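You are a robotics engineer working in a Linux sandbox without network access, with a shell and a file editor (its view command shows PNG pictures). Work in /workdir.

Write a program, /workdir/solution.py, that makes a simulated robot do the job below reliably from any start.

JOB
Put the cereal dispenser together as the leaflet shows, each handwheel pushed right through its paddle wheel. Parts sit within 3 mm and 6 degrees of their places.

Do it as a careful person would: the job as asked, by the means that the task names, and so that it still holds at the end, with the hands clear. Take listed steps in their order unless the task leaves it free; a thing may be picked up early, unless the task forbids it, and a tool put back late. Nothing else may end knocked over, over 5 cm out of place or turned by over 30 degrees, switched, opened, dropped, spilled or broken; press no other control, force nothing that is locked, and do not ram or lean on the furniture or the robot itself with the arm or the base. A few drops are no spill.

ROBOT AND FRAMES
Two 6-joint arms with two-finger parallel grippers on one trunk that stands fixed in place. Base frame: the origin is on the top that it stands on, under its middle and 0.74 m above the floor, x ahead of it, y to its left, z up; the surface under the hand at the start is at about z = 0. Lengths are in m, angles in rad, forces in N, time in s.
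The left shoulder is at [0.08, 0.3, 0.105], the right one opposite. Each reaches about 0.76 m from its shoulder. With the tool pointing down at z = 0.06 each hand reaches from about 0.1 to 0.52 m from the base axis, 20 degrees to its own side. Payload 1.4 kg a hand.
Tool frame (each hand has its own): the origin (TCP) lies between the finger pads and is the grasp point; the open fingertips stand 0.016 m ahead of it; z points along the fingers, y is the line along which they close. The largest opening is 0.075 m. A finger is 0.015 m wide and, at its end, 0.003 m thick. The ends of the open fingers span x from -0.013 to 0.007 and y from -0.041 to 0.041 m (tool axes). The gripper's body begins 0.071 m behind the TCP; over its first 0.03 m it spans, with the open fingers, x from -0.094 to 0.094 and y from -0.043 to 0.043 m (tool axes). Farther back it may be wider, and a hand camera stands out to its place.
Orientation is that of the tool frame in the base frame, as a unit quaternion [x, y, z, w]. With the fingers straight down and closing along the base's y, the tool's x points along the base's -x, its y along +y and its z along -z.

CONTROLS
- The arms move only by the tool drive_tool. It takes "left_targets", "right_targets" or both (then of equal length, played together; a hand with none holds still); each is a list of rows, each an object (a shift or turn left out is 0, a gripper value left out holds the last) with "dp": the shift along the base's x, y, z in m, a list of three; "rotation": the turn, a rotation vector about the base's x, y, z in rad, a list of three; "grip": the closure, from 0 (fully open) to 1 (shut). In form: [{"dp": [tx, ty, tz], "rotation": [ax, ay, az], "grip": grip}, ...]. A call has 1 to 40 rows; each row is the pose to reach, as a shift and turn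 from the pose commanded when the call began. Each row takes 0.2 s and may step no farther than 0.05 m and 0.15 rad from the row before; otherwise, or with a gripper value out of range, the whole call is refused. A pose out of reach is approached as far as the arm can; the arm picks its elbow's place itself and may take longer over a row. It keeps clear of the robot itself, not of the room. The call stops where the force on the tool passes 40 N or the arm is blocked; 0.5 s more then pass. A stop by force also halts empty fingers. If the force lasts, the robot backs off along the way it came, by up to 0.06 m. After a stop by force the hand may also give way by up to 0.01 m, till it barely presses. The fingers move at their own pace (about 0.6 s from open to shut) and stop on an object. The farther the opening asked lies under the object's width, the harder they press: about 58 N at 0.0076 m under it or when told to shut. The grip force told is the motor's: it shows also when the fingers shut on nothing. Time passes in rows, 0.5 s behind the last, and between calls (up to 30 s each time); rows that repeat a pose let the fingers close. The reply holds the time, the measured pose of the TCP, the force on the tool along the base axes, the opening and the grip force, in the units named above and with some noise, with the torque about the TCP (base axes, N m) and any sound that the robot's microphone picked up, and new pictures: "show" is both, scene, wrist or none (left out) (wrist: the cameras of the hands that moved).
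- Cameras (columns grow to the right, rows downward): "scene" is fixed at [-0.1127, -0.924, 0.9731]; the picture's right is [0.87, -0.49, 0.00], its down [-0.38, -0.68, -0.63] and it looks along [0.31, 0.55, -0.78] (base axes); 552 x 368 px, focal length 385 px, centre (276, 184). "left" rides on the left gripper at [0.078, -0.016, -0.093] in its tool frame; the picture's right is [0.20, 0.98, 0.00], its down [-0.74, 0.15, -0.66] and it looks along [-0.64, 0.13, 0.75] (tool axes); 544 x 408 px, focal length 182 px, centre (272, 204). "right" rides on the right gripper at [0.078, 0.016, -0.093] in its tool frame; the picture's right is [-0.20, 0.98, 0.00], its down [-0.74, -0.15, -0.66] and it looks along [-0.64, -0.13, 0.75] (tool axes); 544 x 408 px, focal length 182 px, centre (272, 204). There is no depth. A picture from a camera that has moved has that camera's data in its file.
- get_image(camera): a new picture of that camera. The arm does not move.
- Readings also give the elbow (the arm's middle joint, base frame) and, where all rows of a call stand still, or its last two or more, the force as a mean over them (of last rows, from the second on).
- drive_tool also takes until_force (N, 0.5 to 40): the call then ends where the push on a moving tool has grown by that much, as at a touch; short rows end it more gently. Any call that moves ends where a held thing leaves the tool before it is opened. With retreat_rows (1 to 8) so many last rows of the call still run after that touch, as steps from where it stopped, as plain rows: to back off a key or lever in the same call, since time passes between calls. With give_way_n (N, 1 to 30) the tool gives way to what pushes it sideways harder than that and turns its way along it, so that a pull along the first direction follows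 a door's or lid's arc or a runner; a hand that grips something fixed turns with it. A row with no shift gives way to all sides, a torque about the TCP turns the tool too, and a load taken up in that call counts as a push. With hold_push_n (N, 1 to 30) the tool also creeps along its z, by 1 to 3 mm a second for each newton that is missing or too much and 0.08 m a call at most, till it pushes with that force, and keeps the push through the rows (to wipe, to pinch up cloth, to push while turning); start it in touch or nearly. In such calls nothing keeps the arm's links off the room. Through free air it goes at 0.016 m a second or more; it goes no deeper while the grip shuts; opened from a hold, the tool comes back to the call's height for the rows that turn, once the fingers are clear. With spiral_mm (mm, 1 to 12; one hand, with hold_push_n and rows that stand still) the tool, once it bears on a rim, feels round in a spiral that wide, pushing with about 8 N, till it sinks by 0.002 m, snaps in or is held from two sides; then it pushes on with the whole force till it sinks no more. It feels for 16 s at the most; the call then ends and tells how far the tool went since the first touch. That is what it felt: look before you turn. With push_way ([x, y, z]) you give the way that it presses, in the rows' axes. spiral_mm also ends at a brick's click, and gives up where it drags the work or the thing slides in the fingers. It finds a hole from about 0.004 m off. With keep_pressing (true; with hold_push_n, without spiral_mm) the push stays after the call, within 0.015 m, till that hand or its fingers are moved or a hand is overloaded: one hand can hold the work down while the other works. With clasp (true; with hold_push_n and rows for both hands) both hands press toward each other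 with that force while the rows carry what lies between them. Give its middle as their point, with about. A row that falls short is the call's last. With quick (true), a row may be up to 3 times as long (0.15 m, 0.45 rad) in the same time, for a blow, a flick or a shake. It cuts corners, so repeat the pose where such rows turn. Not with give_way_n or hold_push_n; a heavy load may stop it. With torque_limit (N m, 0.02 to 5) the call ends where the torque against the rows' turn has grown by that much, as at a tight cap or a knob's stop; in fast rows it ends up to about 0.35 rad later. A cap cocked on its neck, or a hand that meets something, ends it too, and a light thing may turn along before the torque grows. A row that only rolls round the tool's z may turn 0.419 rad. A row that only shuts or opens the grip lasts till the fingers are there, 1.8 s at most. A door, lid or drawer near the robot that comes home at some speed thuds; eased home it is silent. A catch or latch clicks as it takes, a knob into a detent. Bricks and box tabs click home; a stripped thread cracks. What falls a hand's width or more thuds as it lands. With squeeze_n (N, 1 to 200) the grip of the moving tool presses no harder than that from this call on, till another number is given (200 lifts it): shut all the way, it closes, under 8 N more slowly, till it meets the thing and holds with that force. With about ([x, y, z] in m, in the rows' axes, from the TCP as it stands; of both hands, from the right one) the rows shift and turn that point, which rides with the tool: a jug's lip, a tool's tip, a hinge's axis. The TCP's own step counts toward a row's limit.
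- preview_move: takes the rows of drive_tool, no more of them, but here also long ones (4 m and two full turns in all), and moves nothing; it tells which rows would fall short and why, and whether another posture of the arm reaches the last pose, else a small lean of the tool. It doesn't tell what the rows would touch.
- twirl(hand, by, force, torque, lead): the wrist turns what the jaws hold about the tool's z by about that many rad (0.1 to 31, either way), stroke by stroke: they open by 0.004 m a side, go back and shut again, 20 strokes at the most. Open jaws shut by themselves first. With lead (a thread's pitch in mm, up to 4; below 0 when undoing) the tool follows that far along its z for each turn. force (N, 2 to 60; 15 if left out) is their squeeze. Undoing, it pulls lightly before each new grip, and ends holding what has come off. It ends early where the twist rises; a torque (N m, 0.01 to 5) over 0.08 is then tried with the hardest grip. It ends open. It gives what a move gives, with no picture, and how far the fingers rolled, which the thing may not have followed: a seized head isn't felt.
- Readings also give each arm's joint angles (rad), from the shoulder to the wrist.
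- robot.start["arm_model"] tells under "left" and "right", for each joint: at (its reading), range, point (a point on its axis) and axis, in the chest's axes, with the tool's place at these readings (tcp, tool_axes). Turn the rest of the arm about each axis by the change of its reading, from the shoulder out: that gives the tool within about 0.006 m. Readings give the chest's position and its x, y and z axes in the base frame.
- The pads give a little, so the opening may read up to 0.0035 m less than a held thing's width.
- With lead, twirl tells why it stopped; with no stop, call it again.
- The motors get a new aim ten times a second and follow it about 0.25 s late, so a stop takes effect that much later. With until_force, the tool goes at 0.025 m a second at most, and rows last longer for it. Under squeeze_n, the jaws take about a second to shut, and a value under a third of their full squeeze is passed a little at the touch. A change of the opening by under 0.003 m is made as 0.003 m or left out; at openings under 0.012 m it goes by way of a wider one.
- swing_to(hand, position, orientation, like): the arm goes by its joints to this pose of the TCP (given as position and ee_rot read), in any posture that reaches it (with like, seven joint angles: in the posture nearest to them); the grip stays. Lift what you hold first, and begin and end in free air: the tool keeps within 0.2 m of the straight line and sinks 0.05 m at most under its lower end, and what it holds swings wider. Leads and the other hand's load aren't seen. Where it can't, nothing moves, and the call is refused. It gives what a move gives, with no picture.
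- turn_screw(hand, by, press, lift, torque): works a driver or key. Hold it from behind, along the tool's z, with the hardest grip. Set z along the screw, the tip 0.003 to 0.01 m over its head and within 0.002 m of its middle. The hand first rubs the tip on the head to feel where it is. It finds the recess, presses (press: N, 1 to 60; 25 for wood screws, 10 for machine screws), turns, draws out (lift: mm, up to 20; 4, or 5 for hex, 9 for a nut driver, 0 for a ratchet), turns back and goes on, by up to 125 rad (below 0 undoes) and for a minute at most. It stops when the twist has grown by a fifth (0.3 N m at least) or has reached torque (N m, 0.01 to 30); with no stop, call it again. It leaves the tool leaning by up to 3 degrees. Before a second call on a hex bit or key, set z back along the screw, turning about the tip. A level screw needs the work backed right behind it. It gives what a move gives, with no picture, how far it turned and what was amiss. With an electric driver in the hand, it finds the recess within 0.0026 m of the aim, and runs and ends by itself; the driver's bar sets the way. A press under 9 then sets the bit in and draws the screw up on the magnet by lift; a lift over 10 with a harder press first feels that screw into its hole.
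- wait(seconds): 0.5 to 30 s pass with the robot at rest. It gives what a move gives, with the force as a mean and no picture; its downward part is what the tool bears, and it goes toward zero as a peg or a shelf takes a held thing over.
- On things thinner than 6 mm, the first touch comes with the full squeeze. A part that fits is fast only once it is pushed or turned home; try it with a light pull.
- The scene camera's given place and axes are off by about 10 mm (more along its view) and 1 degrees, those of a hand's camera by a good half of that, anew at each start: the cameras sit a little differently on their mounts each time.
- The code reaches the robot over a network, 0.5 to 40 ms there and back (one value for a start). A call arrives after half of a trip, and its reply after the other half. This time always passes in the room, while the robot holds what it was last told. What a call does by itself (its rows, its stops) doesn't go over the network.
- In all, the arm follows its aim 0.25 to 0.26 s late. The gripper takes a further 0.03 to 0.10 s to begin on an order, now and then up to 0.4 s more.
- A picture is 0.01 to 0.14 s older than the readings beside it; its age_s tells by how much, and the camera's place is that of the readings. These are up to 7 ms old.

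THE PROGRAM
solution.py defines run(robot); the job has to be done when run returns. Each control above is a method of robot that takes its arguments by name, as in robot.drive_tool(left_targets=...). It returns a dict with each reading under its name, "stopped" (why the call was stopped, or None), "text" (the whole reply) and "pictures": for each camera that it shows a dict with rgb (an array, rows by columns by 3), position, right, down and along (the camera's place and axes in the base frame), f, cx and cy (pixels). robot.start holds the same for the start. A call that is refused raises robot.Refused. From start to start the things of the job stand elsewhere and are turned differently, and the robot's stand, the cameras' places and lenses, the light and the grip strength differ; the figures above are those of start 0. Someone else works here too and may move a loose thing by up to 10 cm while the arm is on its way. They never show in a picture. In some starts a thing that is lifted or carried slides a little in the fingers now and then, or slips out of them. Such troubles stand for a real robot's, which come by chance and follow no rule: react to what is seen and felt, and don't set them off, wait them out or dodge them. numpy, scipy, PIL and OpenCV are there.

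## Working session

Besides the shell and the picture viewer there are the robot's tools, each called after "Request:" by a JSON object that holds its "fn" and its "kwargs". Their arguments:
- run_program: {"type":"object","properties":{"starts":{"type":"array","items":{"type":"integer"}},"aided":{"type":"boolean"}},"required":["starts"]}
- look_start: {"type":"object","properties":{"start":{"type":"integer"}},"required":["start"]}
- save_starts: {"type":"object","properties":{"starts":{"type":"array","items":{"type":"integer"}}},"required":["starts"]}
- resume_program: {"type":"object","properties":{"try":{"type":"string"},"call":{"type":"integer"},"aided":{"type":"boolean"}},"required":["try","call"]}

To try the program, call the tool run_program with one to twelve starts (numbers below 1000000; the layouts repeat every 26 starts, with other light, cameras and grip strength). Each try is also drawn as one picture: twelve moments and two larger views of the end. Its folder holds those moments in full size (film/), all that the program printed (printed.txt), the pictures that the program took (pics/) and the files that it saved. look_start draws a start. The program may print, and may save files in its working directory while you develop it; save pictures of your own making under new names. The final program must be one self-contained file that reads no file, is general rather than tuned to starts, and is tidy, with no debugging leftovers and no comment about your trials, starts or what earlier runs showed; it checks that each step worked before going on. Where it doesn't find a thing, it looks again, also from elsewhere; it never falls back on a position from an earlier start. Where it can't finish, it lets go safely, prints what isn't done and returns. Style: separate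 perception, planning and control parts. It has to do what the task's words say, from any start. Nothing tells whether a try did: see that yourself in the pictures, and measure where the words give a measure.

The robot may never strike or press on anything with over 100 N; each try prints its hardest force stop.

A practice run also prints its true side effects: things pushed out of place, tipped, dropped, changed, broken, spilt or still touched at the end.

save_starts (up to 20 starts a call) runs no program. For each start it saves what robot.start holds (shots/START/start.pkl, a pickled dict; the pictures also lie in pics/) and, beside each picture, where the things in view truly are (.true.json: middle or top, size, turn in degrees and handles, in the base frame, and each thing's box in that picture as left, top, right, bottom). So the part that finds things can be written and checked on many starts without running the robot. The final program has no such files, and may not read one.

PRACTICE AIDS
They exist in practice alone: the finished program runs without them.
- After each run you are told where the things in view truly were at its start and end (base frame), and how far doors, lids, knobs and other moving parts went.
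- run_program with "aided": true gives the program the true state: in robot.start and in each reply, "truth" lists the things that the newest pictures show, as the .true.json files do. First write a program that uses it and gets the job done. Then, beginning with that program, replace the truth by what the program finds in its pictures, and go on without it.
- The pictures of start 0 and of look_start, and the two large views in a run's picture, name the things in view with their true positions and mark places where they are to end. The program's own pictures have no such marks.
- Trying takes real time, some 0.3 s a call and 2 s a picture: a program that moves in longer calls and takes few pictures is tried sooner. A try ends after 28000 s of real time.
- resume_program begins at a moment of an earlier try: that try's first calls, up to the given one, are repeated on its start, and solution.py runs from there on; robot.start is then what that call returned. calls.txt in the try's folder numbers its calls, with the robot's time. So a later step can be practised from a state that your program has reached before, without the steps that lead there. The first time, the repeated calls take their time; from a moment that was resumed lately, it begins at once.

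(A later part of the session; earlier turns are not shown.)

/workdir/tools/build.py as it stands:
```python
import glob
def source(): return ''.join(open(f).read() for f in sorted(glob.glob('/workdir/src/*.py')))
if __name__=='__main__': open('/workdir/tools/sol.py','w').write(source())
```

```bash
cd /workdir; cat src/m_control.py src/n_handle.py
```

```text
# ======================================================================================
# Control: moving an arm and its fingers
# ======================================================================================

TREMOR = np.array([1.3, 1.0, -1.0, 1.0, 1.0, 1.0])
ROW_SHIFT, ROW_TURN, MOST_ROWS, STOP_GAP, LIGHTENING = 0.048, 0.145, 40, 1.2 * DEG, 3.0


class Trouble(Exception):
    """Something did not work as planned; the gravity tells how much that speaks against trying it the same way again."""

    gravity = 1.8


class Change(Trouble):
    """A thing has moved or slipped, so the plan no longer holds."""

    gravity = 0.6


class Cramped(Trouble):
    """A row came too near the robot itself, or a joint's stop."""


class DeadEnd(Exception):
    """The job cannot be finished."""


def dead_bands(q):
    """How far each joint's aim has to lead before it moves; shoulder and elbow stick more as they bear more."""
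    upper = UPPER_ARM * np.sin(q[..., 1])
    fore = (rot_y(q[..., 1] + q[..., 2] - np.pi / 2) @ FOREARM)[..., 0]
    bands = np.zeros(q.shape) + [0.4, 0.45, 0.75, 1.42, 1.0, 0.78]
    bands[..., 1] += np.abs(4.5 * upper + 3.0 * fore + 0.1)
    bands[..., 2] += np.abs(2.1 * fore)
    return bands * DEG


def paced(q, durations):
    """Resamples postures so that each step lasts one row; the durations of the given steps are in rows."""
    clock = np.r_[0, np.cumsum(durations + 1e-9)]
    ticks = np.linspace(0, clock[-1], int(np.ceil(clock[-1])) + 1)[1:]
    return np.stack([np.interp(ticks, clock, joint) for joint in q.T], 1)


class Arm:
    """Drives one arm to true poses. Its aim is the posture last commanded, as the motors read it."""

    def __init__(self, robot, world, hand):
        self.robot, self.world, self.hand, self.tool = robot, world, hand, world.tools[hand]
        self.aim, self.reply, self.vigour = self.tool.q.copy(), robot.start, np.ones(6)

    def send(self, rows, grip=None):
        base, poses = tool_pose(self.hand, self.aim), tool_pose(self.hand, rows)
        targets = [{"dp": (pose[:3, 3] - base[:3, 3]).tolist(), "rotation": rot_log(pose[:3, :3] @ base[:3, :3].T).tolist()}
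                   for pose in poses]
        if grip is not None:
            targets[0]["grip"] = float(np.clip(1 - grip / WIDEST, 0, 1))
        try:
            self.reply = self.robot.drive_tool(**{self.hand + "_targets": targets})
        except self.robot.Refused as refusal:
            raise Trouble(f"a move was refused: {refusal}") from refusal
        self.world.note(self.reply)
        self.aim = self.tool.q.copy()
        if self.reply["stopped"]:
            raise Trouble(f"the {self.hand} arm {self.reply['stopped']}")
        if "short by" in self.reply["text"]:
            raise Cramped(f"the {self.hand} arm does not reach there")
        self.aim = rows[-1].copy()

    def readings_for(self, pose):
        """The joints' readings for a true pose. Where a joint is at its stop, the tool leans rather than leave its place."""
        q, error = joints_for(self.hand, pose) - self.tool.misreading(), self.tool.misreading()
        free = (q > LOWER + STOP_GAP) & (q < UPPER - STOP_GAP)
        q = np.clip(q, LOWER + STOP_GAP, UPPER - STOP_GAP)
        for _ in range(0 if free.all() else 4):
            reached, weights = tool_pose(self.hand, q + error), 1 / spread(1, 3)
            slopes = jacobian(self.hand, q + error, reached)[:, free] * weights[:, None]
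            q[free] += np.linalg.lstsq(slopes, offset(reached, pose) * weights, rcond=1e-3)[0]
        return q

    def drive(self, rows, grip=None):
        """Runs through postures, as the motors read them, with more rows where a step is too long."""
        steps, rows = [], np.clip(rows, LOWER + STOP_GAP, UPPER - STOP_GAP)
        for a, b in zip([self.aim, *rows], rows):
            poses = tool_pose(self.hand, np.array([a, b]))
            count = int(max(apart(*poses) / ROW_SHIFT, angle_between(*poses) / ROW_TURN)) + 1
            steps += list(np.linspace(a, b, count + 1)[1:])
        for chunk in np.array_split(np.array(steps), (len(steps) - 1) // MOST_ROWS + 1):
            self.send(chunk, grip)

    def trembling(self, rows, tail, strength=1.0):
        """Adds the small to and fro that frees the joints from their friction, dying away over the tail."""
        sizes = strength * np.r_[np.full(len(rows), 1.65), np.linspace(1.95, 1.05, tail), 0]
        rows = np.concatenate([rows, np.repeat(rows[-1:], tail + 1, 0)])
        return rows + (sizes * (-1) ** np.arange(len(rows)))[:, None] * TREMOR * self.vigour * dead_bands(rows)

    def learn_from_rest(self):
        """In free air and after a tremor the arm should rest where it is aimed; a joint that stuck needs more vigour."""
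        errors = self.tool.q - self.aim
        self.vigour = np.clip(self.vigour + 0.15 * ramp(np.abs(errors), 0.25 * DEG, 0.5 * DEG) - 0.03, 0.95, 1.35)
        self.aim += errors * (0.6 + 0.35 * ramp(np.abs(errors), 1 * DEG, 2.5 * DEG))

    def travel(self, path, body, grip=None, settle=False):
        """Follows true postures, slower where little room is left and toward the ends."""
        q = dense(path, 0.006)
        poses = tool_pose(self.hand, q)
        turns_by = angle_between(poses[1:], poses[:-1])
        strides = np.maximum(apart(poses[1:], poses[:-1]), 0.2 * turns_by)
        gone = np.cumsum(strides)
        speeds = np.minimum(np.clip(0.8 * body.clearance(q[1:]), 0.011, 0.04), 0.01 + 0.6 * np.minimum(gone, gone[-1] - gone))
        rows = paced(q, np.maximum(strides / speeds, np.maximum(turns_by, np.abs(np.diff(q, axis=0)).max(1)) / 0.125))
        lead = 0.8 * dead_bands(rows) * np.tanh(np.diff(rows, axis=0, prepend=q[:1]) / 0.006)
        rows = rows - self.tool.misreading()
        self.drive(np.concatenate([rows + lead, self.trembling(rows[-1:], 7) if settle else rows[-1:] + lead[-1:]]), grip)
        self.aim = np.clip(self.aim, self.tool.q - 3 * DEG, self.tool.q + 3 * DEG)
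        if settle:
            self.learn_from_rest()

    def glide(self, targets, step=4 * MM, tail=8, free=True):
        """Moves the tool straight through true poses, freed from friction."""
        poses = [self.tool.pose()]
        for target in targets:
            start = poses[-1]
            count = int(max(apart(start, target), 0.12 * angle_between(start, target)) / step) + 1
            poses += [blend(start, target, share) for share in np.linspace(0, 1, count + 1)[1:]]
        rows = np.array([self.readings_for(pose) for pose in poses[1:]])
        lead = 0.2 * dead_bands(rows) * np.tanh(np.diff(rows, axis=0, prepend=self.tool.q[None]) / 0.006)
        lead[-1] = 0
        try:
            self.drive(self.trembling(rows + lead, tail))
        except Cramped:
            self.drive(self.trembling(rows[np.argmin(norm(rows - self.aim)):], tail, 0.45))
        if free:
            if apart(self.tool.pose(), poses[-1]) > 6 * MM and norm(self.reply[self.hand + "_contact_force"]) > 12:
                raise Trouble(f"the {self.hand} hand has met something")
            self.learn_from_rest()

    def sweep(self, poses):
        """Leads the tool through true poses that lie close together, one for each row."""
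        self.drive(self.trembling(joints_for(self.hand, poses) - self.tool.misreading(), 2))

    def haul(self, path):
        """Moves the tool along true poses against a drag, aiming ahead by what the soft joints give, and lifting a little."""
        lead, rise, k = np.zeros(6), 0.0, 0
        for _ in range(len(path) + 18):
            self.drive(np.linspace(self.aim, self.readings_for(shifted(path[k], rise * UP)) + lead, 4)[1:])
            force, behind = self.reply[self.hand + "_contact_force"], apart(self.tool.pose(), path[k])
            lead = np.clip(lead + 0.8 * (self.readings_for(path[k]) - self.tool.q), -30 * DEG, 30 * DEG)
            rise += 0.6 * MM * (force[2] + LIGHTENING)
            if (k == len(path) - 1 and behind < 5 * MM) or norm(force) > 30:
                break
            k = min(k + (behind < 0.012), len(path) - 1)

    def relax(self):
        count = int(np.abs(self.aim - self.tool.q).max() / (3 * DEG)) + 1
        self.drive(np.linspace(self.aim, self.tool.q, count + 1)[1:])

    def grip(self, opening):
        self.send(self.aim[None], opening)


# ======================================================================================
# Control: taking a part, putting it in its place and checking that it is there
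# ======================================================================================

PRESS = 2.5 * MM


class Hand:
    """One arm, guided by the eyes."""

    def __init__(self, robot, world, eyes, name):
        self.world, self.eyes, self.name = world, eyes, name
        self.arm, self.tool = Arm(robot, world, name), world.tools[name]
        self.gripped = None

    def look(self, watched=()):
        return self.eyes.look(self.name, watched)

    def body(self, opening=0.0):
        return present_body(self.world, self.name, opening)

    def go(self, goal, grip=None, settle=False, short=0.0):
        """Goes to a tool pose, or stops that far short of it. Tells whether there was a way to go."""
        body = self.body(grip or 0.0)
        path = Route(body, self.tool.joints(), joints_for(self.name, goal)).find()
        if path is None:
            raise Trouble(f"the {self.name} arm finds no clear way")
        path = dense(path, 0.01)
        count = np.flatnonzero(apart(tool_pose(self.name, path), goal) >= short).max(initial=0)
        if count:
            self.arm.travel(path[:count + 1], body, grip, settle)
        return count > 0

    def park(self):
        if np.abs(self.tool.joints() - PARKED[self.name]).max() > 8 * DEG:
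            self.go(tool_pose(self.name, PARKED[self.name]))

    def rise(self):
        """Goes straight up from the start, over everything that stands on the table."""
        start = self.tool.pose()
        outward = unit((start[:3, 3] - arm_root(self.name)) * [1, 1, 0])
        pitched = rot_exp(np.cross(outward, UP) * 22 * DEG) @ start[:3, :3]
        poses = np.array([start, shifted(start, 0.015 * UP), frame(start[:3, 3] + 0.1 * UP - 0.04 * outward, pitched)])
        self.arm.travel(joints_for(self.name, poses), self.body())

    def withdraw(self, shift):
        self.arm.glide([shifted(self.tool.pose(), shift)], step=5 * MM, tail=3, free=False)

    def confirm(self, part, expected):
        """Makes sure that a part still lies where the plan has it. Tells whether it showed."""
        sight = self.look([part])
        if part.misses or not part.known:
            raise Change(f"the {part.name} is not where it was")
        part.relabel(part.pose(), expected)
        if apart(part.pose(), expected) > 0.012 or angle_between(part.pose(), expected) > 10 * DEG:
            raise Change(f"the {part.name} has moved")
        return part in sight.fits

    def approach(self, part, hold):
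        """Brings the open hand over a part, with a look from a safe distance on the way."""
        relative = inverse(hold.place.pose) @ hold.tool
        hover = lambda: shifted(part.pose() @ relative, hold.back)
        shown = self.go(hover(), hold.grasp.opening, short=0.08) and self.confirm(part, hold.place.pose)
        self.go(hover(), hold.grasp.opening, settle=True)
        for _ in range(3):
            if not (self.confirm(part, hold.place.pose) or shown):
                raise Trouble(f"the {part.name} does not show from above")
            if apart(self.tool.pose(), hover()) < 6 * MM:
                break
            self.arm.glide([hover()])
        return hover(), part.pose() @ relative

    def close_on(self, part, hover, target, grasp):
        self.arm.glide([hover, target], step=5 * MM)
        if apart(self.tool.pose(), target) > 1.5 * MM:
            self.arm.glide([target])
        self.arm.grip(0.0)
        if abs(self.tool.opening + 1.2 * MM - grasp.width) > 4 * MM or self.tool.opening < 0.4 * grasp.width:
            raise Trouble(f"the fingers did not close on the {part.name} as they should")

    def take(self, part, hold):
        hover, target = self.approach(part, hold)
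        try:
            self.close_on(part, hover, target, hold.grasp)
        except Trouble:
            self.arm.relax()
            self.arm.grip(hold.grasp.opening)
            self.withdraw(hover[:3, 3] - self.tool.pose()[:3, 3])
            raise
        variants = part.kind.symmetries @ hold.grasp.pose
        actual = inverse(part.pose()) @ self.tool.pose()
        nominal = variants[np.argmin(angle_between(variants, actual) + 10 * apart(variants, actual))]
        grasp = nudged(nominal, offset(nominal, actual) * [1, 0, 1, 0, 1, 0])
        part.put(self.tool, inverse(grasp), spread((2, 0.7, 2), (1.5, 3, 1.5)))
        part.grasp, self.gripped = hold.grasp, self.tool.opening
        self.withdraw(hold.place.way)
        self.watch_held(part)

    def watch_held(self, part, others=()):
        """Sees how a part sits in the fingers now, and whether some others have moved. Tells what showed."""
        part.loosen(spread((0.5, 0.2, 0.5), (0.3, 0.6, 0.3)))
        sight = self.look([part, *others])
        if part.misses == 1:
            sight = self.look([part, *others])
        if self.is_empty():
            raise Change(f"the {part.name} has slipped out of the fingers")
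        return sight.fits

    def is_empty(self):
        return self.tool.opening < max(self.gripped - 5 * MM, 0.4 * self.gripped)

    def carry_near(self, part, place):
        """Carries a part toward its place, and makes sure from a safe distance that nothing has moved there."""
        supports = [(support, support.pose()) for support in place.supports]
        if self.go(shifted(place.pose, place.way) @ inverse(part.local), short=0.11):
            self.eyes.look("scene")
            self.watch_held(part, place.supports[-1:])
        if any(not support.known or apart(support.pose(), pose) > 0.015 for support, pose in supports):
            raise Change("the stand has moved")

    def vantage(self, part, seat):
        """A tool pose near the front of a seat from which its supports show past the held part, and whether they will."""
        front, body = seat.pose_at(norm(seat.way)) @ inverse(part.local), self.body()
        draws = np.random.default_rng(0).uniform(-1, 1, (2, 120, 3))
        tilts = Rotation.from_rotvec(draws[0] * np.linspace(-0.3, 0.55, 120).clip(0)[:, None]).as_matrix()
        poses = frame(front[:3, 3] + draws[1] * [0.065, 0.065, 0.02] + 0.035 * UP, tilts @ front[:3, :3])
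        q = joints_for(self.name, poses)
        poses = poses[(body.spare(q) > 0.1) & (body.clearance(q) > 0.02)]
        shown = np.array([self.eyes.would_show(self.name, pose, seat.place().supports).sum() for pose in poses])
        for k in np.argsort(1500 * apart(poses, front) + 200 * angle_between(poses, front) - 80 * np.sqrt(np.minimum(shown, 200) / 30)):
            if Route(body, *joints_for(self.name, np.array([poses[k], front]))).is_straight(0.01):
                return poses[k], shown[k] > 60
        return front, False

    def align(self, part, seat):
        """Brings a held part right in front of its seat, looking and correcting in turn, and asking less each time."""
        for slack in np.geomspace(1, 3.5, 14) * MM:
            ready = seat.depth + 0.02 * part.kind.radius + 2 * slack
            self.arm.glide([seat.pose_at(ready) @ inverse(part.local)])
            across, along = seat.misfit(ready)
            if across < slack and abs(along) < 2 * slack:
                self.watch_held(part)
                if part.misses > 1:
                    raise Trouble(f"it does not show how the {part.name} sits in the fingers")
                across, along = seat.misfit(ready)
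                if across < 1.2 * slack and abs(along) < 3 * slack:
                    return
        raise Trouble(f"the {part.name} does not come in line with its place")

    def feel(self, part, seat, aside, gap, feels, snug):
        """Moves a held part on till that gap is left, feeling round where it bears on a rim."""
        target = lambda beyond: shifted(seat.pose_at(gap or -beyond), aside * (gap > 0))
        self.arm.glide([target(PRESS) @ inverse(part.local)], step=2 * MM, tail=5, free=False)
        for inner, (outer, beyond) in zip([1 * MM, *feels[:, 0]], feels):
            if seat.misfit(gap)[1] < snug:
                break
            self.arm.sweep(seat.spiral(target(beyond), inner, outer) @ inverse(part.local))

    def press(self, part, seat, aside, gap, feels, snug, enough):
        """Feels a held part in till that gap is left. Tells if it got there."""
        self.feel(part, seat, aside, gap, feels, snug)
        self.watch_held(part)
        return seat.misfit(gap)[1] < enough

    def feed(self, part, seat, aside, gap):
        """Feels a shaft into its chute till that gap is left. Tells the gap that is left, and how far the chute has tipped."""
        self.feel(part, seat, aside, gap, seat.feels, seat.snug)
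        seat.support.part.tip(CHUTE_HEEL)
        self.watch_held(part)
        return seat.misfit(0.0)[1], seat.support.part.settle()

    def thread(self, part, seat):
        """Feeds a shaft in a little at a time, as a miss would push the chute over, and then most of the way home."""
        aside, gap = seat.next_aim(), seat.depth
        while gap > seat.depth - 8 * MM:
            before, (gap, tilt) = gap, self.feed(part, seat, aside, gap - 7 * MM)
            if gap > before - 1.6 * MM or tilt > 4 * DEG or seat.upset():
                return False
        return self.feed(part, seat, aside, 0.0)[0] < seat.slack and not seat.upset()

    def nest(self, part, seat):
        """Sets a part between low rails: its far corner first, well inside, then against the rails, the held wall last."""
        half, hand = np.abs(part.kind.skin).max(0)[:2] / MM, inverse(part.local)[:2, 3] / MM
        sides, held = np.where(hand < 0, 1, -1), np.abs(hand) > 0.8 * half
        corner = at(*sides * half)
        for outward, height, rise in ((-4 - held, 11, 8), (-4 - held, -1.5, 8), (4.5, -1, 8), (4, -1, 5 * held), (1 + 2.5 * held, -1, -4 * held)):
            slopes = sides * rise / (2 * half)
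            tipped = corner @ at(*sides * outward, height, rot_x(-slopes[1]) @ rot_y(slopes[0])) @ inverse(corner)
            self.arm.glide([seat.pose() @ tipped @ inverse(part.local)], step=2 * MM, tail=2, free=False)
        self.watch_held(part)
        across, along = seat.misfit(0.0)
        return along < seat.snug or (along < seat.slack and across < seat.snug)

    def engage(self, part, seat):
        """Takes a part from right in front of its seat into it."""
        if seat.railed or seat.sideways:
            return (self.nest if seat.railed else self.thread)(part, seat)
        aside = seat.next_aim() + seat.lead * self.tool.pose()[:3, 2] * [1, 1, 0]
        past_rim, home = seat.stages()
        if not (self.press(part, seat, aside, *past_rim) and self.press(part, seat, aside, *home)):
            return False
        across, along = seat.misfit(0.0)
        return (along < seat.snug + 1 * MM and across < 4.5 * MM) or self.press(part, seat, aside, *home)

    def insert(self, part, seat):
        front, supports = lambda: seat.pose_at(norm(seat.way)) @ inverse(part.local), seat.place().supports
        vantage, in_sight = self.vantage(part, seat)
        self.go(vantage)
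        if not any(seen.seated() or seen in supports for seen in self.watch_held(part, supports[-1:])) and in_sight:
            raise Trouble(f"the place for the {part.name} does not show")
        self.go(front(), settle=True)
        for _ in range(len(SHAFT_AIMS) if seat.sideways else 4):
            self.align(part, seat)
            if seat.upset():
                break
            if self.engage(part, seat):
                return
            self.withdraw((seat.depth + 3 * MM - seat.misfit(0.0)[1]) * seat.direction())
        seat.support.part.suspect = seat.upset() or not self.world.bears(seat.support.part)
        self.arm.glide([front()], tail=3)
        raise Trouble(f"the {part.name} does not go in")

    def centre(self, part, seat):
        """Draws the parts under a seated one back to the middle of their play, from where the handwheels pushed them."""
        if seat.shallow and not seat.railed:
            middle = shifted(seat.pose_at(-1 * MM), -seat.off_centre())
            self.arm.glide([middle @ at(y=-1.0) @ inverse(part.local)], tail=6, free=False)

    def set_down(self, part, place):
        tool = lambda shift: shifted(place.pose, shift) @ inverse(part.local)
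        self.go(tool(place.way), settle=True)
        self.watch_held(part)
        for beyond in (1.5 * MM, 7 * MM):
            self.arm.glide([tool(-beyond * UP)], step=3 * MM, tail=4, free=False)
            if (part.pose() - place.pose)[2, 3] < 6 * MM:
                return
        self.withdraw(place.way)
        raise Trouble(f"the {part.name} does not come down on the table")

    def slide(self, part, place):
        """Draws a heavy part over the table."""
        start = part.kind.level(part.pose())
        count = int(max(apart(start, place.pose), part.kind.radius * angle_between(start, place.pose)) / 0.01) + 1
        self.arm.haul([blend(start, place.pose, k / count) @ inverse(start) @ self.tool.pose() for k in range(1, count + 1)])
        part.loosen(spread((3, 1, 3), (2, 6, 2)))
        self.watch_held(part)

    def let_go(self, part, seat):
        self.arm.relax()
        self.arm.grip(part.grasp.release())
        if seat:
            part.sit(seat.support.part, seat.local, seat.play)
        else:
            part.lay(part.kind.level(part.pose()), 5, 4)

    def push_home(self, seat, holding, beyond):
        """Pushes with the fingers on a handwheel's knob, leaning as in that tool pose and aiming that far beyond its seat."""
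        touch = touching(self.name, seat, holding)
        clear, pushed = (shifted(touch, gap * seat.direction()) for gap in (RUN_UP + max(seat.misfit(0.0)[1], 0), -beyond))
        self.arm.glide([clear], tail=4)
        self.arm.grip(PUSH_OPENING)
        self.arm.glide([pushed], step=2.5 * MM, tail=5, free=False)
        self.arm.glide([clear], tail=2, free=False)
        seat.part.sit(seat.support.part, seat.local, seat.play)

    def push_again(self, seat, touch):
        """Comes back to a seated handwheel and pushes it while it stands out; lightly at first, to keep its chute centred."""
        relative = inverse(seat.pose()) @ touch
        self.go(shifted(touch, STAND_OFF * seat.direction()), PUSH_OPENING, settle=True)
        for beyond, enough in np.array([(-1.5, 2.3), (1, 2.8), (4, 3.2)]) * MM:
            seat.part.loosen(spread((0, 3, 0), 0))
            shown = seat.part in self.look([seat.part]).fits
            chute_out = np.clip(seat.off_centre() @ seat.direction(), 0, 1.5 * MM)
            if shown and seat.misfit(0.0)[1] + chute_out < enough:
                break
            self.push_home(seat, seat.pose() @ relative, beyond + chute_out)
            self.withdraw((STAND_OFF - RUN_UP) * seat.direction())

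    def nudge(self, seat, path):
        """Pushes a seated part about with the fingertips, along a path in its axes. Tells whether it then showed."""
        self.go(seat.pose() @ path[0], PUSH_OPENING, settle=True)
        self.look([seat.part])
        for poses in np.split(path[1:], [2, 4]):
            self.arm.glide(seat.pose() @ poses, step=5 * MM, tail=4, free=False)
        seat.part.sit(seat.support.part, seat.local, seat.play)
        return seat.part in self.look([seat.part]).fits

    def put(self, part, hold, seat):
        """Brings a held part to its place and lets go. Tells whether it then showed."""
        if seat:
            self.carry_near(part, hold.place)
            self.insert(part, seat)
            self.centre(part, seat)
        elif hold.place.way.any():
            self.carry_near(part, hold.place)
            self.set_down(part, hold.place)
        else:
            self.slide(part, hold.place)
        left = seat and max(seat.misfit(0.0)[1] - 5 * MM, 0)
        self.let_go(part, seat)
        if seat and seat.sideways:
            self.push_home(seat, self.tool.pose(), 8 * MM - left)
            self.arm.grip(part.grasp.release())
        self.withdraw(hold.back)
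        return part in self.look([part]).fits
```

```bash
cd /workdir; cat src/p_job.py; cat tools/plansim.py; cat tools/rs
```

```text
# ======================================================================================
# The job: looking round, moving one part after the other, and coping with troubles
# ======================================================================================

SURVEY = {"left": (-55, -10), "right": (65, 25, -25, -70)}
WHOLE_TABLE = np.mgrid[0.08:0.5:0.05, -0.85:0.36:0.05, 0.02:1].reshape(3, -1).T
MOST_STEPS, MOST_IMPASSES, DOUBTFUL = 70, 3, 0.95


def overview(hand, azimuth):
    """A tool pose near the shoulder from which the camera sees much of the table."""
    return tool_pose(hand, posture(hand, azimuth * DEG, np.array(0.17), np.array(0.205), 20 * DEG))


class Job:
    def __init__(self, robot):
        self.world = World(robot.start)
        self.eyes = Eyes(robot, self.world)
        self.hands = {name: Hand(robot, self.world, self.eyes, name) for name in SIDES}
        self.planner, self.shaken, self.impasses = None, [], 0
        for camera in ("scene", "left", "right"):
            self.eyes.study(camera, robot.start["pictures"][camera])

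    def survey(self):
        for hand in self.hands.values():
            hand.rise()
        for name, azimuths in SURVEY.items():
            for k, azimuth in enumerate(azimuths):
                self.hands[name].go(overview(name, azimuth), WIDEST * (1 - k % 2 * 0.6))
                self.hands[name].look()
            self.hands[name].park()
        self.eyes.look("scene")
        self.search()
        self.world.drop_spares()
        self.world.rests = [(part.pose() @ at(0, 28, -7), (16, 7, 10)) for part in self.world.known() if "handwheel" in part.name]
        self.planner = Planner(self.world)

    def look_from(self, candidates, visited, watched=()):
        """Looks from the first of the lookouts that a hand gets to."""
        for _, name, pose in candidates[:3]:
            visited.append((name, pose))
            with suppress(Trouble):
                self.hands[other(name)].park()
                self.hands[name].go(pose, WIDEST)
                return self.hands[name].look(watched).fits
        return {}

    def search(self):
        """Looks from one place after another for the parts whose places are not known."""
        visited = []
        for count in range(1, 15):
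            if not self.world.missing():
                break
            nearness = [np.exp(-(norm((WHOLE_TABLE - part.middle())[:, :2]) / (0.06 if part.known else 0.12)) ** 2)
                        for part in self.world.missing() if part.pose()[:2, 3].any()]
            odds = sum(near / (near.sum() + 0.1) for near in nearness) + np.full(len(WHOLE_TABLE), 0.25 / len(WHOLE_TABLE))
            self.look_from(lookouts(self.world, WHOLE_TABLE, odds, visited), visited)
            if count % 4 == 0:
                self.eyes.look("scene")

    def inspect(self, seats, visited):
        """Looks at seated parts from where they show best. Tells which of them showed."""
        parts = [seat.part for seat in seats]
        near = lookouts(self.world, np.array([part.middle() for part in parts]), np.ones(len(parts)), visited)[:40]
        shown = lambda entry: entry[0] * np.minimum(self.eyes.would_show(*entry[1:], parts), 120).sum()
        return set(self.look_from(sorted(near, key=shown, reverse=True), visited, parts))

    def verify(self, seat, shown):
        """Looks at a seated part from one side after another, and reopens the seat if two views show it to be off."""
        part, visited, good, bad = seat.part, [], 0, 0
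        for looks_left in range(4, -1, -1):
            if shown:
                off = seat.fault() > DOUBTFUL
                good, bad = good + (not off), bad + off
            if bad > 1 or good >= seat.views + bad or not looks_left:
                break
            shown = part in self.inspect([seat], visited)
        part.suspect, seat.sound = False, bad <= min(good, 1)
        if not shown and part.misses > 2:
            self.world.lose(part)
            raise Change(f"the {part.name} is not in its place")
        if not seat.sound and part.times_moved < MOST_MOVES:
            part.unseat()
            raise Change(f"the {part.name} does not sit right")

    def bed_in(self, seat):
        """Pushes a part to and fro, so that an edge that has stayed on a rail drops off it. Tells whether it then showed."""
        shown = False
        for lengthwise in (False, True, False):
            for name, path in self.planner.nudges(seat, lengthwise)[:1]:
                with suppress(Trouble):
                    self.hands[other(name)].park()
                    shown = self.hands[name].nudge(seat, path)
        return shown

    def carry_out(self, move):
        hand, part, hold = self.hands[move.put.hand], move.part, move.take
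        self.hands[other(hand.name)].park()
        try:
            if not part.held():
                hand.take(part, move.take)
            hold = move.put
            put = move.put if part is self.planner.stand else self.planner.as_held(move)
            if put is None:
                raise Trouble(f"the {part.name} cannot be put there as it is held")
            part.relabel(put.tool @ part.local, put.place.pose)
            shown = hand.put(part, put, move.seat)
        except Trouble as trouble:
            self.world.setbacks.append((hold, trouble.gravity))
            raise
        part.times_moved += 1
        if move.seat:
            if move.seat.shallow:
                self.shaken = [seat for seat in self.planner.seats if "handwheel" in seat.part.name and seat.taken()]
            self.verify(move.seat, self.bed_in(move.seat) if move.seat.railed else shown)
        elif apart(part.pose(), put.place.pose) > 0.03:
            self.world.setbacks.append((move.put, Trouble.gravity))

    def recover(self):
        """After a trouble, finds out whether the hands still have what they held."""
        for part in self.world.held():
            hand = self.hands[part.parent.hand]
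            hand.look([part])
            hand.look([part])
            if hand.is_empty():
                self.world.lose(part)
            elif part is self.planner.stand:
                with suppress(Trouble):
                    hand.let_go(part, None)
        self.eyes.look("scene")

    def push_handwheels(self):
        """Gives the handwheels a last push, as the work above them shakes them outward."""
        while self.shaken:
            seat = self.shaken.pop()
            for name, touch in islice(self.planner.pushes(seat), 1):
                self.hands[other(name)].park()
                self.hands[name].push_again(seat, touch)

    def last_check(self):
        """Looks over the whole dispenser, and again at each part on its outside that seems to have shifted."""
        seats, visited, shown = self.planner.seats, [], set()
        for _ in range(3):
            shown |= self.inspect([seat for seat in seats if seat.part not in shown and seat.part.name != "paddle wheel"] or seats, visited)
        for seat in seats:
            if "lid" in seat.part.name or "handwheel" in seat.part.name:
                self.verify(seat, seat.part in shown)

    def has_fallen_in(self, seat):
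        """Looks whether a part that is nowhere on the table has fallen into its seat."""
        part, visited = seat.part, []
        part.sit(seat.support.part, seat.local, 2 * seat.play)
        if not any(part in self.inspect([seat], visited) for _ in range(3)):
            self.world.lose(part)
        return part.known

    def look_afresh(self, seats):
        """With no move in sight, distrusts what is believed of the loose parts, and most that of the next one."""
        self.impasses += 1
        if self.impasses > MOST_IMPASSES or self.world.held():
            raise DeadEnd(f"the hands find no way to put the {seats[0].part.name} in")
        if self.planner.stand.known and not seats[0].part.known and self.has_fallen_in(seats[0]):
            self.verify(seats[0], self.bed_in(seats[0]) if seats[0].railed else True)
            return
        for seat in seats:
            seat.part.sightings = 0
        self.world.forget(seats[0].part)
        self.eyes.look("scene")

    def step(self):
        """Does the next thing that is to be done. Tells whether there was one."""
        if not self.world.held():
            self.search()
            for seat in self.planner.seats:
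                if seat.part.suspect and seat.taken():
                    self.verify(seat, False)
        if not self.planner.open_seats():
            self.push_handwheels()
            self.last_check()
            return False
        move = self.planner.next_move()
        if move is None:
            self.look_afresh(self.planner.open_seats())
        else:
            self.carry_out(move)
        return True

    def assemble(self):
        self.survey()
        for _ in range(MOST_STEPS):
            try:
                if not self.step():
                    return
            except Trouble as trouble:
                print(f"Trying again, as {trouble}.")
                self.recover()
        raise DeadEnd("too many attempts have failed")

    def finish(self):
        """Lays down what is still held, takes the hands away, has a last look and tells what is not done."""
        for _ in range(3):
            for part in self.world.held():
                move = next(filter(self.planner.has_routes, self.planner.lay_down(part)), None)
                if move:
                    with suppress(Trouble):
                        self.carry_out(move)
        for hand in self.hands.values():
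            with suppress(Trouble):
                hand.park()
        if self.planner is None:
            print("Not done: nothing has been put together.")
            return
        with suppress(Trouble):
            self.hands["left"].go(overview("left", -70), WIDEST)
            self.hands["left"].look()
        undone = [seat.part.name for seat in self.planner.seats if not (seat.taken() and seat.sound)]
        print(f"Not done, or not in its place: {', '.join(undone)}." if undone else "The dispenser is put together.")


def run(robot):
    job = Job(robot)
    try:
        job.assemble()
    except (DeadEnd, Trouble) as reason:
        print(f"Stopping, as {reason}.")
    finally:
        job.finish()
exec(open('/workdir/tools/dbg.py').read())
def world_from_truth(n):
    S=pickle.load(open(f'/workdir/shots/{n}/start.pkl','rb')); W=World(S); T={}
    for f in glob.glob(f'/workdir/shots/{n}/pics/*.true.json'):
        for t in json.load(open(f))['things']: T[(t['name'],tuple(t['centre']))]=t
    for t in T.values():
        ps=[p for p in W.parts if p.name==TN.get(t['name']) and not p.known]
        if not ps: continue
        p=ps[0]; R=rot_z(t['yaw']*DEG); p.lay(frame((*t['centre'][:2],0),R)@p.kind.lies[0],1,1)
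        if 'handwheel' in p.name: W.rests.append((p.pose()@at(0,28,-7),(16,7,10)))
    return W
def sim(n,shift=None):
    W=world_from_truth(n); W.drop_spares()
    if len(W.known())<13: print(n,'incomplete',[p.name for p in W.parts if not p.known]); return
    P=Planner(W); st=P.stand.pose()
    for h in SIDES: W.tools[h].q=PARKED[h].copy()
    if shift is not None: P.stand.local=frame((*shift[:2],0),rot_z(shift[2]*DEG)); st=P.stand.pose()
    out='%d (%.2f,%.2f,%.0f):'%(n,st[0,3],st[1,3],np.degrees(np.arctan2(st[1,0],st[0,0]))); T0=time.time()
    for it in range(26):
        if not P.open_seats(): break
        t0=time.time(); mv=P.next_move()
        if mv is None: out+=' STUCK at '+P.open_seats()[0].part.name; break
        nm=''.join(w[0] for w in mv.part.name.split()) if ' ' in mv.part.name else mv.part.name[:2]
        out+=' %s%s%s%.0f'%(nm,'' if mv.seat else '>(%d,%d)'%tuple(mv.put.place.pose[:2,3]*100),mv.take.hand[0].upper(),mv.cost)+('[%.0fs]'%(time.time()-t0) if time.time()-t0>8 else '')
        if mv.seat: mv.part.put(mv.seat.support.part,mv.seat.local,spread(1,1))
        else: mv.part.lay(mv.put.place.pose,1,1)
        mv.part.times_moved+=1

    else: out+=' LOOP'
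    print(out,'%.0fs'%(time.time()-T0),flush=True)
if __name__=='__main__':
    for n in sys.argv[1:]: sim(int(n))
#!/bin/bash
# rs run call steps
cat > /workdir/solution.py <<E
exec(open('/workdir/tools/dev.py').read())
def run(robot): dev_run(robot,('$1',$2),$3)
E
```

```bash
cd /workdir; cat src/d_parts.py; diff old/src073/d_parts.py src/d_parts.py
```

```text
# ======================================================================================
# The parts: how they look, lie and may be held
# ======================================================================================

def turns(rotate, count):
    return turned(rotate(np.arange(count) * 2 * np.pi / count))


class Grasp:
    """The tool's pose in a part's axes, with the width gripped and the opening to come in with.

    A grasp that is only planned keeps the full margins; one that has been made needs just a share of them.
    """

    def __init__(self, pose, width, opening, cost=0.0, margins=1.0):
        self.pose, self.width, self.opening, self.cost, self.margins = pose, width, opening, cost, margins

    def release(self):
        return min(self.opening, self.width + 13 * MM)


def pinches(spot, depth, width, opening, leans, best_lean=0, cost=0.0):
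    """Grasps that close along the spot's y, with the fingertips that far below it, at each lean."""
    tip = np.array([(6, 0, 16), (-3, 0, 16), (-11, 0, 11), (-29, 0, -11), (-65, 0, -51)])
    found = []
    for lean in leans:
        rotation = rot_y(-lean * DEG) @ FINGERS_DOWN
        height = -depth - (tip @ rotation.T)[:, 2].min()
        back = -(rotation @ [-1, 0, 16 - min(depth / 2, 8)])[0]
        found.append(Grasp(spot @ at(back, 0, height, rotation), width * MM, opening * MM, cost + ((lean - best_lean) / 40) ** 2))
    return found


class Kind:
    """What alike parts share.

    Lies are the poses in which such a part rests on the table, the usual one first; marks are spots of a known colour.
    The fingers may come at it slanted sideways by one of the slants; it then tips up as they close. Rescues are
    further grasps for a part that has fallen over.
    """

    def __init__(self, shape, symmetries, lies, grasps, marks=None, slants=(0,), rescues=()):
        self.shape, self.symmetries, self.lies, self.grasps, self.rescues = shape, symmetries, lies, grasps, rescues
        self.slants, self.skin = slants, shape.skin()
        corners = shape.triangles.reshape(-1, 3)
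        self.middle = (corners.min(0) + corners.max(0)) / 2
        self.radius = norm(corners - self.middle).max()
        self.marks = marks or [(shape.colour, self.middle)]

    def nearest_lie(self, pose):
        lies = np.concatenate([lie @ self.symmetries for lie in self.lies])
        return lies[np.argmax(lies[:, 2, :3] @ pose[2, :3])]

    def level(self, pose):
        """The resting pose nearest to a pose."""
        lie = self.nearest_lie(pose)
        turn = pose[:3, :3] @ lie[:3, :3].T
        flat = rot_z(np.arctan2(turn[1, 0] - turn[0, 1], turn[0, 0] + turn[1, 1]))
        return frame(np.r_[pose[:2, 3], lie[2, 3]], flat @ lie[:3, :3])

    def tipped(self, pose):
        return np.max(pose[..., 2, :3] @ (self.lies[0] @ self.symmetries)[:, 2, :3].T) < 0.7

    def grasps_at(self, pose):
        return [*self.grasps, *self.rescues] if self.tipped(pose) else self.grasps

    def slants_at(self, pose):
        return np.array((0, -8, 8, -16, 16) if self.tipped(pose) else self.slants) * DEG

    def headings(self, lie, step):
        """The turns on the table that make a difference to a part that lies like this."""
        alike = np.sum((lie @ self.symmetries @ inverse(lie))[:, 2, 2] > 0.999)
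        return np.arange(0, 2 * np.pi / alike - 1e-6, step)


ACROSS = turned(rot_z(np.pi / 2))
WINDOW_X, PIN_X, HOLE_Z, KNOB_RADIUS, KNOB_FACE = 60, 128, 51, 17, -42.3
CHUTE_HEEL = at(0, 29, 16)


def stand_kind():
    s = Shape("steel")
    s.block(139.7, 62.1, 3.7, 16, bevel=2.8)
    s.keep_clear(140, 62, 0, 20)
    for side in (-1, 1):
        s.block(8.6, 29, 16, 109.4, at(side * PIN_X), caps=(0, 1), unseen=(0,), bevel=0.8)
        s.loft([(circle(4.9, 12), 109.4), (circle(4.9, 12), 130)], at(side * PIN_X), caps=(0, 1), round_sides=True,
               unseen=(0,), bevel=2)
        s.block(89.4, 1.35, 16, 19.8, at(0, side * 43), caps=(0, 1))
        s.block(1.35, 29.4, 16, 19.8, at(side * 103), caps=(0, 1))
        s.block(27.9, 6.3, 5.1, 16.15, at(side * WINDOW_X, -56), colour="green" if side > 0 else "orange")
        s.keep_clear(8.5, 28.5, 18, 110, side * PIN_X)
        s.keep_clear(5, 5, 110, 130, side * PIN_X)
    grasps = [g for side in (-1, 1) for turn in turns(rot_z, 2)
              for g in pinches(at(side * PIN_X, 0, 109.5) @ ACROSS @ turn, 35, 17.2, 45, range(-30, 51, 10))]
    marks = [("orange", np.array([-WINDOW_X, -56, 16]) * MM), ("green", np.array([WINDOW_X, -56, 16]) * MM)]
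    return Kind(s, turns(rot_z, 1), [at()], grasps, marks)


def tray_kind():
    s = Shape("black")
    outer, inner = square(100, 39.9, 7.1), square(97.6, 37.5, 4.7)
    s.loft([(outer, 0), (outer, 20), (inner, 20), (inner, 2.5)], round_sides=True, soft=(0, 1, 2), unseen=(3,), bevel=(7.5, 1.1, 1.1, 0))
    s.keep_clear(100, 40, 0, 2.5)
    s.keep_walls_clear(100, 40, 2.5, 20)
    grasps = [g for turn in turns(rot_z, 2) for x in (0, -15, 15, -45, 45)
              for g in pinches(at(x, 38.8, 20) @ turn, 10.5, 2.5, 30, range(-40, 41, 10), 0, (x / 30) ** 2)]
    grasps += [g for turn in turns(rot_z, 2)
               for g in pinches(at(98.5, 0, 20) @ ACROSS @ turn, 10.5, 2.5, 30, range(-30, 41, 10), 0, 1.5)]
    return Kind(s, turns(rot_z, 2), [at()], grasps, slants=(0, -8, 8, -16, 16))


def bridge_kind():
    s = Shape("black")
    edge = [(-140, -22), (-96, -22), (-96, -36), (-24, -36), (-24, -18), (24, -18), (24, -36), (96, -36), (96, -22), (140, -22)]
    outline = np.array(edge + [(-x, -y) for x, y in edge])
    s.loft([(outline, -5.8), (outline, 5.8)], solid=False)
    for facing in (-1, 1):
        s.plate(24, 18, 6 * facing, facing=facing)
        for side in (-1, 1):
            s.plate(22, 22, 6 * facing, at(side * 118), facing)
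            s.mark(circle(5.5, 12), at(side * PIN_X, 0, 6 * facing, rot_x((1 - facing) * np.pi / 2)))
            for bar in (-1, 1):
                s.plate(36, 6.9, 6 * facing, at(side * WINDOW_X, bar * 29.1), facing)
                s.plate(6.9, 22.2, 6 * facing, at(side * WINDOW_X + bar * 29.1), facing)
    for side in (-1, 1):
        s.loft([(square(22.2, 22.2), 5.8), (square(22.2, 22.2), -5.8)], at(side * WINDOW_X), caps=(1, -1), solid=False)
        s.keep_clear(36, 36, -6, 6, side * WINDOW_X)
        s.keep_clear(22, 22, -6, 6, side * 118)
    s.keep_clear(24, 18, -6, 6)
    symmetries = np.concatenate([turns(rot_z, 2), turns(rot_z, 2) @ turned(rot_x(np.pi))])
    return Kind(s, symmetries, [at(z=6)], pinches(at(z=6), 10.5, 36, 58, range(-30, 31, 10), -10),
                slants=(0, -6, 6, -12, 12))


def chute_kind():
    s = Shape("white")
    outer, inner, spout, bore = square(29, 29, 3.7), square(25.9, 25.9, 0.5), square(20.4, 20.4, 1), square(17.5, 17.5, 0.5)
    s.loft([(spout, 0), (spout, 16), (outer, 16), (outer, 66), (inner, 66), (inner, 26), (bore, 16), (bore, 0)],
           caps=(0, 0), round_sides=True, unseen=(1, 5, 6))
    for side in (-1, 1):
        s.mark(circle(4.5, 12), at(0, side * 29, HOLE_Z, rot_x(-side * np.pi / 2)))
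    s.keep_walls_clear(29, 29, 16, 66)
    s.keep_clear(21, 21, 0, 16)
    grasps = [g for turn in turns(rot_z, 4)[:2] for g in pinches(at(z=66) @ turn, 22, 58, 75, [*range(-60, 61, 10), 90], 5)]
    grasps += [g for turn in turns(rot_z, 4)[:2] for flip in turns(rot_z, 2)
               for g in pinches(turn @ at(0, 27.5, 66) @ flip, 14, 3.1, 28, range(-20, 21, 10), 0, 2.0)]
    on_side = at(0, 33, 29, rot_x(90 * DEG))
    return Kind(s, turns(rot_z, 2), [at(), on_side, on_side @ ACROSS], grasps)


def paddle_kind():
    s = Shape("red")
    s.loft([(circle(7.3, 12), -25.3), (circle(7.3, 12), 25.3)], ALONG_Y, round_sides=True)
    for turn in turns(rot_z, 6):
        s.block(6.75, 1.1, -19.25, 19.25, ALONG_Y @ turn @ at(14.05))
    for side in (-1, 1):
        s.mark(circle(4.4, 12), at(0, side * 25.3, 0, rot_x(-side * np.pi / 2)))
    s.keep_clear(12, 25, -19, 19)
    s.keep_clear(21, 19, -3, 3)
    symmetries = np.concatenate([turns(rot_y, 6), turns(rot_y, 6) @ turned(rot_z(np.pi))])
    return Kind(s, symmetries, [at(z=18.7), at(0, 0, 26, rot_x(63 * DEG))],
                pinches(at(z=18.5) @ ACROSS, 11, 22.7, 40, range(-40, 51, 10), 0))


def handwheel_kind(colour):
    s = Shape(colour)
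    s.loft([(circle(KNOB_RADIUS), KNOB_FACE), (circle(KNOB_RADIUS), -21.4)], ALONG_Y, round_sides=True, bevel=2.6)
    s.loft([(circle(7, 12), -21.4), (circle(7, 12), -18.7)], ALONG_Y, caps=(0, 1), round_sides=True, unseen=(0,))
    s.loft([(circle(4.07, 12), -18.7), (circle(4.07, 12), 39), (circle(2.7, 12), 42.5)], ALONG_Y, caps=(0, 1),
           round_sides=True, soft=(1, 2), colour="steel")
    s.keep_clear(15, 11, -15, 15, 0, -32)
    s.keep_clear(4, 32, -4, 4, 0, 10.5)
    # The fingers widen to one side; unless they lean well away, that side meets the chute before the shaft is home.
    grasps = [g for turn, leans, cost in ((1, (30, 40, 50), 0), (1, (20,), 0.6), (1, range(-30, 11, 10), 3), (-1, range(-30, 21, 10), 0),
                                          (-1, (30, 40, 50), 3))
              for g in pinches(at(0, -34, 5, rot_z(turn * 90 * DEG)), 11, 34.4, 56, leans, 0, cost)]
    lies = [at(z=KNOB_RADIUS), at(0, 0, -KNOB_FACE, rot_x(90 * DEG))]
    return Kind(s, turns(rot_y, 24), lies, grasps, [(colour, np.array([0, -32, 0]) * MM)])


def hopper_kind():
    s = Shape("haze", clear=True)
    s.loft([(square(half, half), z) for half, z in ((25.5, 0), (25.5, 11.8), (47.5, 39.5), (47.5, 130), (44.6, 130))], caps=(0, 0))
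    s.keep_walls_clear(47.5, 47.5, 30, 130)
    s.keep_clear(28, 28, 0, 30)
    grasps = [g for turn in turns(rot_z, 2) for g in pinches(at(0, 46, 130) @ turn, 24, 2, 30, range(-50, 51, 10), 20)]
    neck = at(25.5, 0, 0, rot_y(90 * DEG))
    rescues = [g for turn in turns(rot_z, 2) for g in pinches(at(0, 46, 130) @ turn @ at(15), 16, 2, 30, (60, 70), 20, 1.0)]
    rescues += pinches(neck @ at(-5), 28, 57, 75, range(-30, 11, 10), 0, 2.5)
    rescues += pinches(neck @ ACROSS @ ACROSS, 28, 57, 75, (20, 30, 40), 40, 2.5)
    return Kind(s, turns(rot_z, 4), [at(), at(0, 65, 47.5, rot_x(90 * DEG))], grasps, rescues=rescues)


def lid_kind(colour):
    s = Shape(colour)
    plug = square(43.7, 43.7, 3.4)
    s.loft([(plug, 0), (plug, 8.4)], round_sides=True, unseen=(1,), bevel=(1.8, 0))
    s.block(48.3, 48.3, 8.4, 11.1, bevel=0.3)
    s.loft([(circle(9.2), 11.1), (circle(9.5), 23.5), (circle(11.8), 28.2), (circle(11.8), 32)], caps=(0, 1), round_sides=True,
           soft=(1, 2), bevel=(0, 0, 0, 0.8))
    s.keep_clear(48.5, 48.5, 0, 10)
    s.keep_clear(9, 9, 10, 32)
    grasps = [g for turn in turns(rot_z, 24)[:6] for g in pinches(at(z=32) @ turn, 17, 22, 48, range(-50, 51, 10), 20)]
    return Kind(s, turns(rot_z, 4), [at()], grasps, [(colour, np.array([0, 0, 11]) * MM)])


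def finger_shape(hand, opening):
    """The fingers as their camera sees them; the carriage and the body only hide."""
    s, half = Shape("finger"), opening / MM / 2
    for side in (-1, 1):
        root = -67 if side == -SIDES[hand] else -61.5
        rings = [(np.array([(6, 0.3), (6, thick), (6 - wide, thick), (6 - wide, hollow)]) + [0, half], z)
                 for z, wide, thick, hollow in ((root, 85, 23.3, 3.2), (-50.5, 71, 23.8, 3.2), (-10.6, 35.4, 7.3, 0.8),
                                                (11, 16.7, 3.3, 0), (16, 8.9, 2.4, -0.2))]
        s.loft([((ring * [1, side])[::side], z) for ring, z in rings], round_sides=True, soft=(4,), unseen=(0, 1, 2, 3))
    count = len(s.edges)
    s.block(8, 20, -80, -60.5, at(-2, -SIDES[hand] * (half - 17)))
    s.block(20, 14, -80, -60, at(-70, SIDES[hand] * (half + 10)))
    s.block(47, 49, -100, -70, at(-44))
    s.edges, s.outline_only = s.edges[:count], s.outline_only[:count]
    return s
79a80
> CHUTE_HEEL = at(0, 29, 16)
175,176c176,179
<     grasps = [g for turn in turns(rot_z, 2)
<               for g in pinches(at(0, -34, 5) @ ACROSS @ turn, 11, 34.4, 56, range(-30, 51, 10), 0)]
---
>     # The fingers widen to one side; unless they lean well away, that side meets the chute before the shaft is home.
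>     grasps = [g for turn, leans, cost in ((1, (30, 40, 50), 0), (1, (20,), 0.6), (1, range(-30, 11, 10), 3), (-1, range(-30, 21, 10), 0),
>                                           (-1, (30, 40, 50), 3))
>               for g in pinches(at(0, -34, 5, rot_z(turn * 90 * DEG)), 11, 34.4, 56, leans, 0, cost)]
189,190c192,193
<     rescues += pinches(neck @ at(-5), 28, 51, 72, range(-30, 11, 10), 0, 2.5)
<     rescues += pinches(neck @ ACROSS @ ACROSS, 28, 51, 72, (20, 30, 40), 40, 2.5)
---
>     rescues += pinches(neck @ at(-5), 28, 57, 75, range(-30, 11, 10), 0, 2.5)
>     rescues += pinches(neck @ ACROSS @ ACROSS, 28, 57, 75, (20, 30, 40), 40, 2.5)
```

```bash
cd /workdir; export OMP_NUM_THREADS=1 OPENBLAS_NUM_THREADS=1; python3 tools/build.py; (timeout 560 python3 tools/plansim.py 0 1 2 3 5 6 7 8 9 10 11 12 > /tmp/ps_a.txt 2>&1 &) ; timeout 560 python3 tools/plansim.py 13 14 15 16 17 18 19 20 21 22 23 24 25 > /tmp/ps_b.txt 2>&1; sleep 5; cat /tmp/ps_a.txt /tmp/ps_b.txt
```

```text
0 (0.27,-0.31,-90): st>(31,-34)R0 trR2 br>(16,14)L8 brR3 chR0 chR1 pwR2 pwR2 ohL1 ghR1 hoR1 ho>(12,-64)R4 hoR1 olR3 glR3 21s
1 (0.26,-0.20,-81): st>(29,-18)R0[8s] trR0 ch>(28,-42)R2 br>(12,-2)L7 brR2 chR0 chR0 pwR3 pwR1 ohL1 ghR2 hoR2 hoR2 olR3 glR2 28s
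2 (0.22,-0.21,-90): br>(30,26)L8[11s] ho>(10,12)R5 st>(28,-12)R0 oh>(38,32)L10 trR0 brL3 chR2 ch>(22,-38)R1 chR0 pw>(12,-12)L3 pwR2 pwR2 ohL0 ghR2 hoR1 hoR1 olL3 glR3 30s
3 (0.24,-0.20,-84): pw>(16,-46)R2[13s] ho>(44,-72)R5 st>(29,-16)R0 trR0[9s] ol>(12,-12)L5 br>(34,15)L8 brR3 chR1 chR0 pwR2 pwR1 ohL1 ghR1 hoR1 hoR1 olR3 glR3 33s
5 (0.24,-0.31,-87): br>(16,14)L8 ch>(10,-58)R1 st>(31,-34)R0 trR0 brR3 chR0 chR0 pwR2 pwR2 ohL1 ghR1 hoR1 hoR2 olR3 glR3 16s
6 (0.27,-0.30,-99): ho>(10,9)R4 st>(34,-28)R0 oh>(28,-6)L8 trR3 br>(20,24)L12 brR6 chR0 chR0 pw>(16,-4)R2 pwR1 pwR1 ohL1 ghR1 hoR1 hoR1 olR3 glR3 22s
7 (0.19,-0.20,-91): ho>(10,12)R5[8s] ho>(10,-50)R3 st>(29,-18)R0 oh>(12,-12)L9[9s] trR0 ol>(32,-66)R6 br>(34,15)L7 brR4 chR1 chR5 pw>(24,5)L3 pwR2 pwR1 ohL0 ghR6 hoR1 hoR1 olR3 glR3 30s
8 (0.23,-0.20,-80): ho>(42,-70)R3[9s] st>(31,-20)R0 trR0 ch>(44,-40)R2 br>(12,-2)L7 brR2 chR0 chR0 pwR2 pwR1 ohL1 ghR2 hoR1 hoR1 olR3 glR3 23s
9 (0.28,-0.30,-83): ho>(10,9)R4 st>(32,-30)R0 oh>(26,30)L9 trR1 br>(28,15)L14 br>(28,17)L12 brR7 chR0 chR1 pwR1 pwR2 ohL0 ghR1 hoR1 hoR2 olR3 glR3 24s
10 incomplete ['chute', 'paddle wheel']
11 incomplete ['paddle wheel']
12 (0.28,-0.20,-81): ch>(10,-12)R4[8s] st>(31,-20)L2 trR0 ch>(10,-62)R3 ch>(22,-68)R2 br>(16,-4)L7 brR2 chR0 chR0 pwR2 pwR1 ohL1 ghR2 hoR2 hoR1 olR3 glR3 28s
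13 (0.27,-0.20,-77): st>(31,-20)R0[9s] trR0 br>(12,9)L9 brR3 chR2 chR5 pw>(14,0)L2 pwR1 pwR1 ohL1 ghR2 hoR1 hoR1 olR3 glR2 27s
14 (0.26,-0.30,-97): ch>(10,-50)R1[11s] ho>(10,-74)R4 st>(32,-28)R0 trR1 brR8 chR0 chR0 pwR2 pwR1 ohL1 ghR2 hoR1 hoR2 olR3 glR3 22s
15 (0.24,-0.30,-87): ho>(10,9)R4[9s] st>(32,-24)R0 oh>(30,5)L8 trR1 brR9 chR1 chR0 pwR2 pwR1 ohL1 ghR1 hoR1 hoR1 olR3 glR3 20s
16 (0.23,-0.29,-86): br>(16,14)L8[14s] ho>(10,-62)R4 ho>(42,-78)R6 st>(32,-32)R0 trR2 brR3 chR0 chR1 pw>(20,-4)R2 pwR1 pw>(22,-54)R2 pwR1 ohL2 ho>(16,-4)R3 ghR1 hoR1 hoR2 olR3 glR3 31s
17 (0.24,-0.30,-94): ch>(10,-50)R1 st>(32,-28)R0 trR0 br>(16,14)L8 brR3 chR0 chR0 pwR2 pwR1 ohL1 ghR2 hoR2 hoR1 olR3 glR3 19s
18 (0.20,-0.20,-98): ho>(10,-68)R4[8s] ho>(10,-54)R4 st>(32,-22)R0 gh>(18,-16)R10 trR0 br>(12,2)L7 brR2 chR1 chR3 pwR2 ho>(26,-68)R2 pw>(20,-44)R2 pwR1 ohL1 ghR1 hoR1 hoR1 olR3 glR2 26s
19 (0.22,-0.19,-88): ho>(10,-50)R4[9s] st>(31,-16)R0 trR0 br>(14,-12)L8 brR2 chR0 chR0 pwR3 pwR1 ohL1 ghR5 hoR2 hoR1 olR3 glR3 20s
20 incomplete ['chute']
21 (0.24,-0.20,-85): ch>(24,-44)R1 ol>(40,-68)R6 br>(32,12)L7 st>(29,-16)R0 trR0 brR3 chR1 chR0 pwR2 pwR1 ohL1 ghR1 hoL2 hoR1 olR3 glR3 18s
22 (0.20,-0.19,-87): ho>(10,-68)R4[10s] st>(29,-18)R0 trR0 br>(12,-2)L7 brR2 chL2 chR2 pwR2 pwR2 ohL1 ghR2 hoR1 hoR1 olR3 glR3 21s
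23 (0.20,-0.20,-84): ho>(16,-68)R4[10s] ho>(10,-52)R4 st>(31,-20)R0 trR1 br>(12,9)L8 brR3 chR0 chR2 pw>(16,0)R2 pwR1 pwR1 gh>(22,-44)R10 ohL1 ghR1 hoR2 hoR1 olR3 glR3 29s
24 (0.28,-0.20,-84): st>(31,-20)L2[9s] trR0 ch>(10,-62)R3 br>(14,-8)L7 brR2 chR0 chR5 pwR2 ho>(26,-68)R3 pwR1 ohL1 ghR2 hoR2 hoR1 olR3 glR3 26s
25 (0.28,-0.30,-80): st>(32,-30)R0 trR1 br>(14,14)L9 brR4 chR1 chR5 pwR1 pwR2 ohL1 ghR1 hoR1 hoR1 olR3 glR2 20s
```

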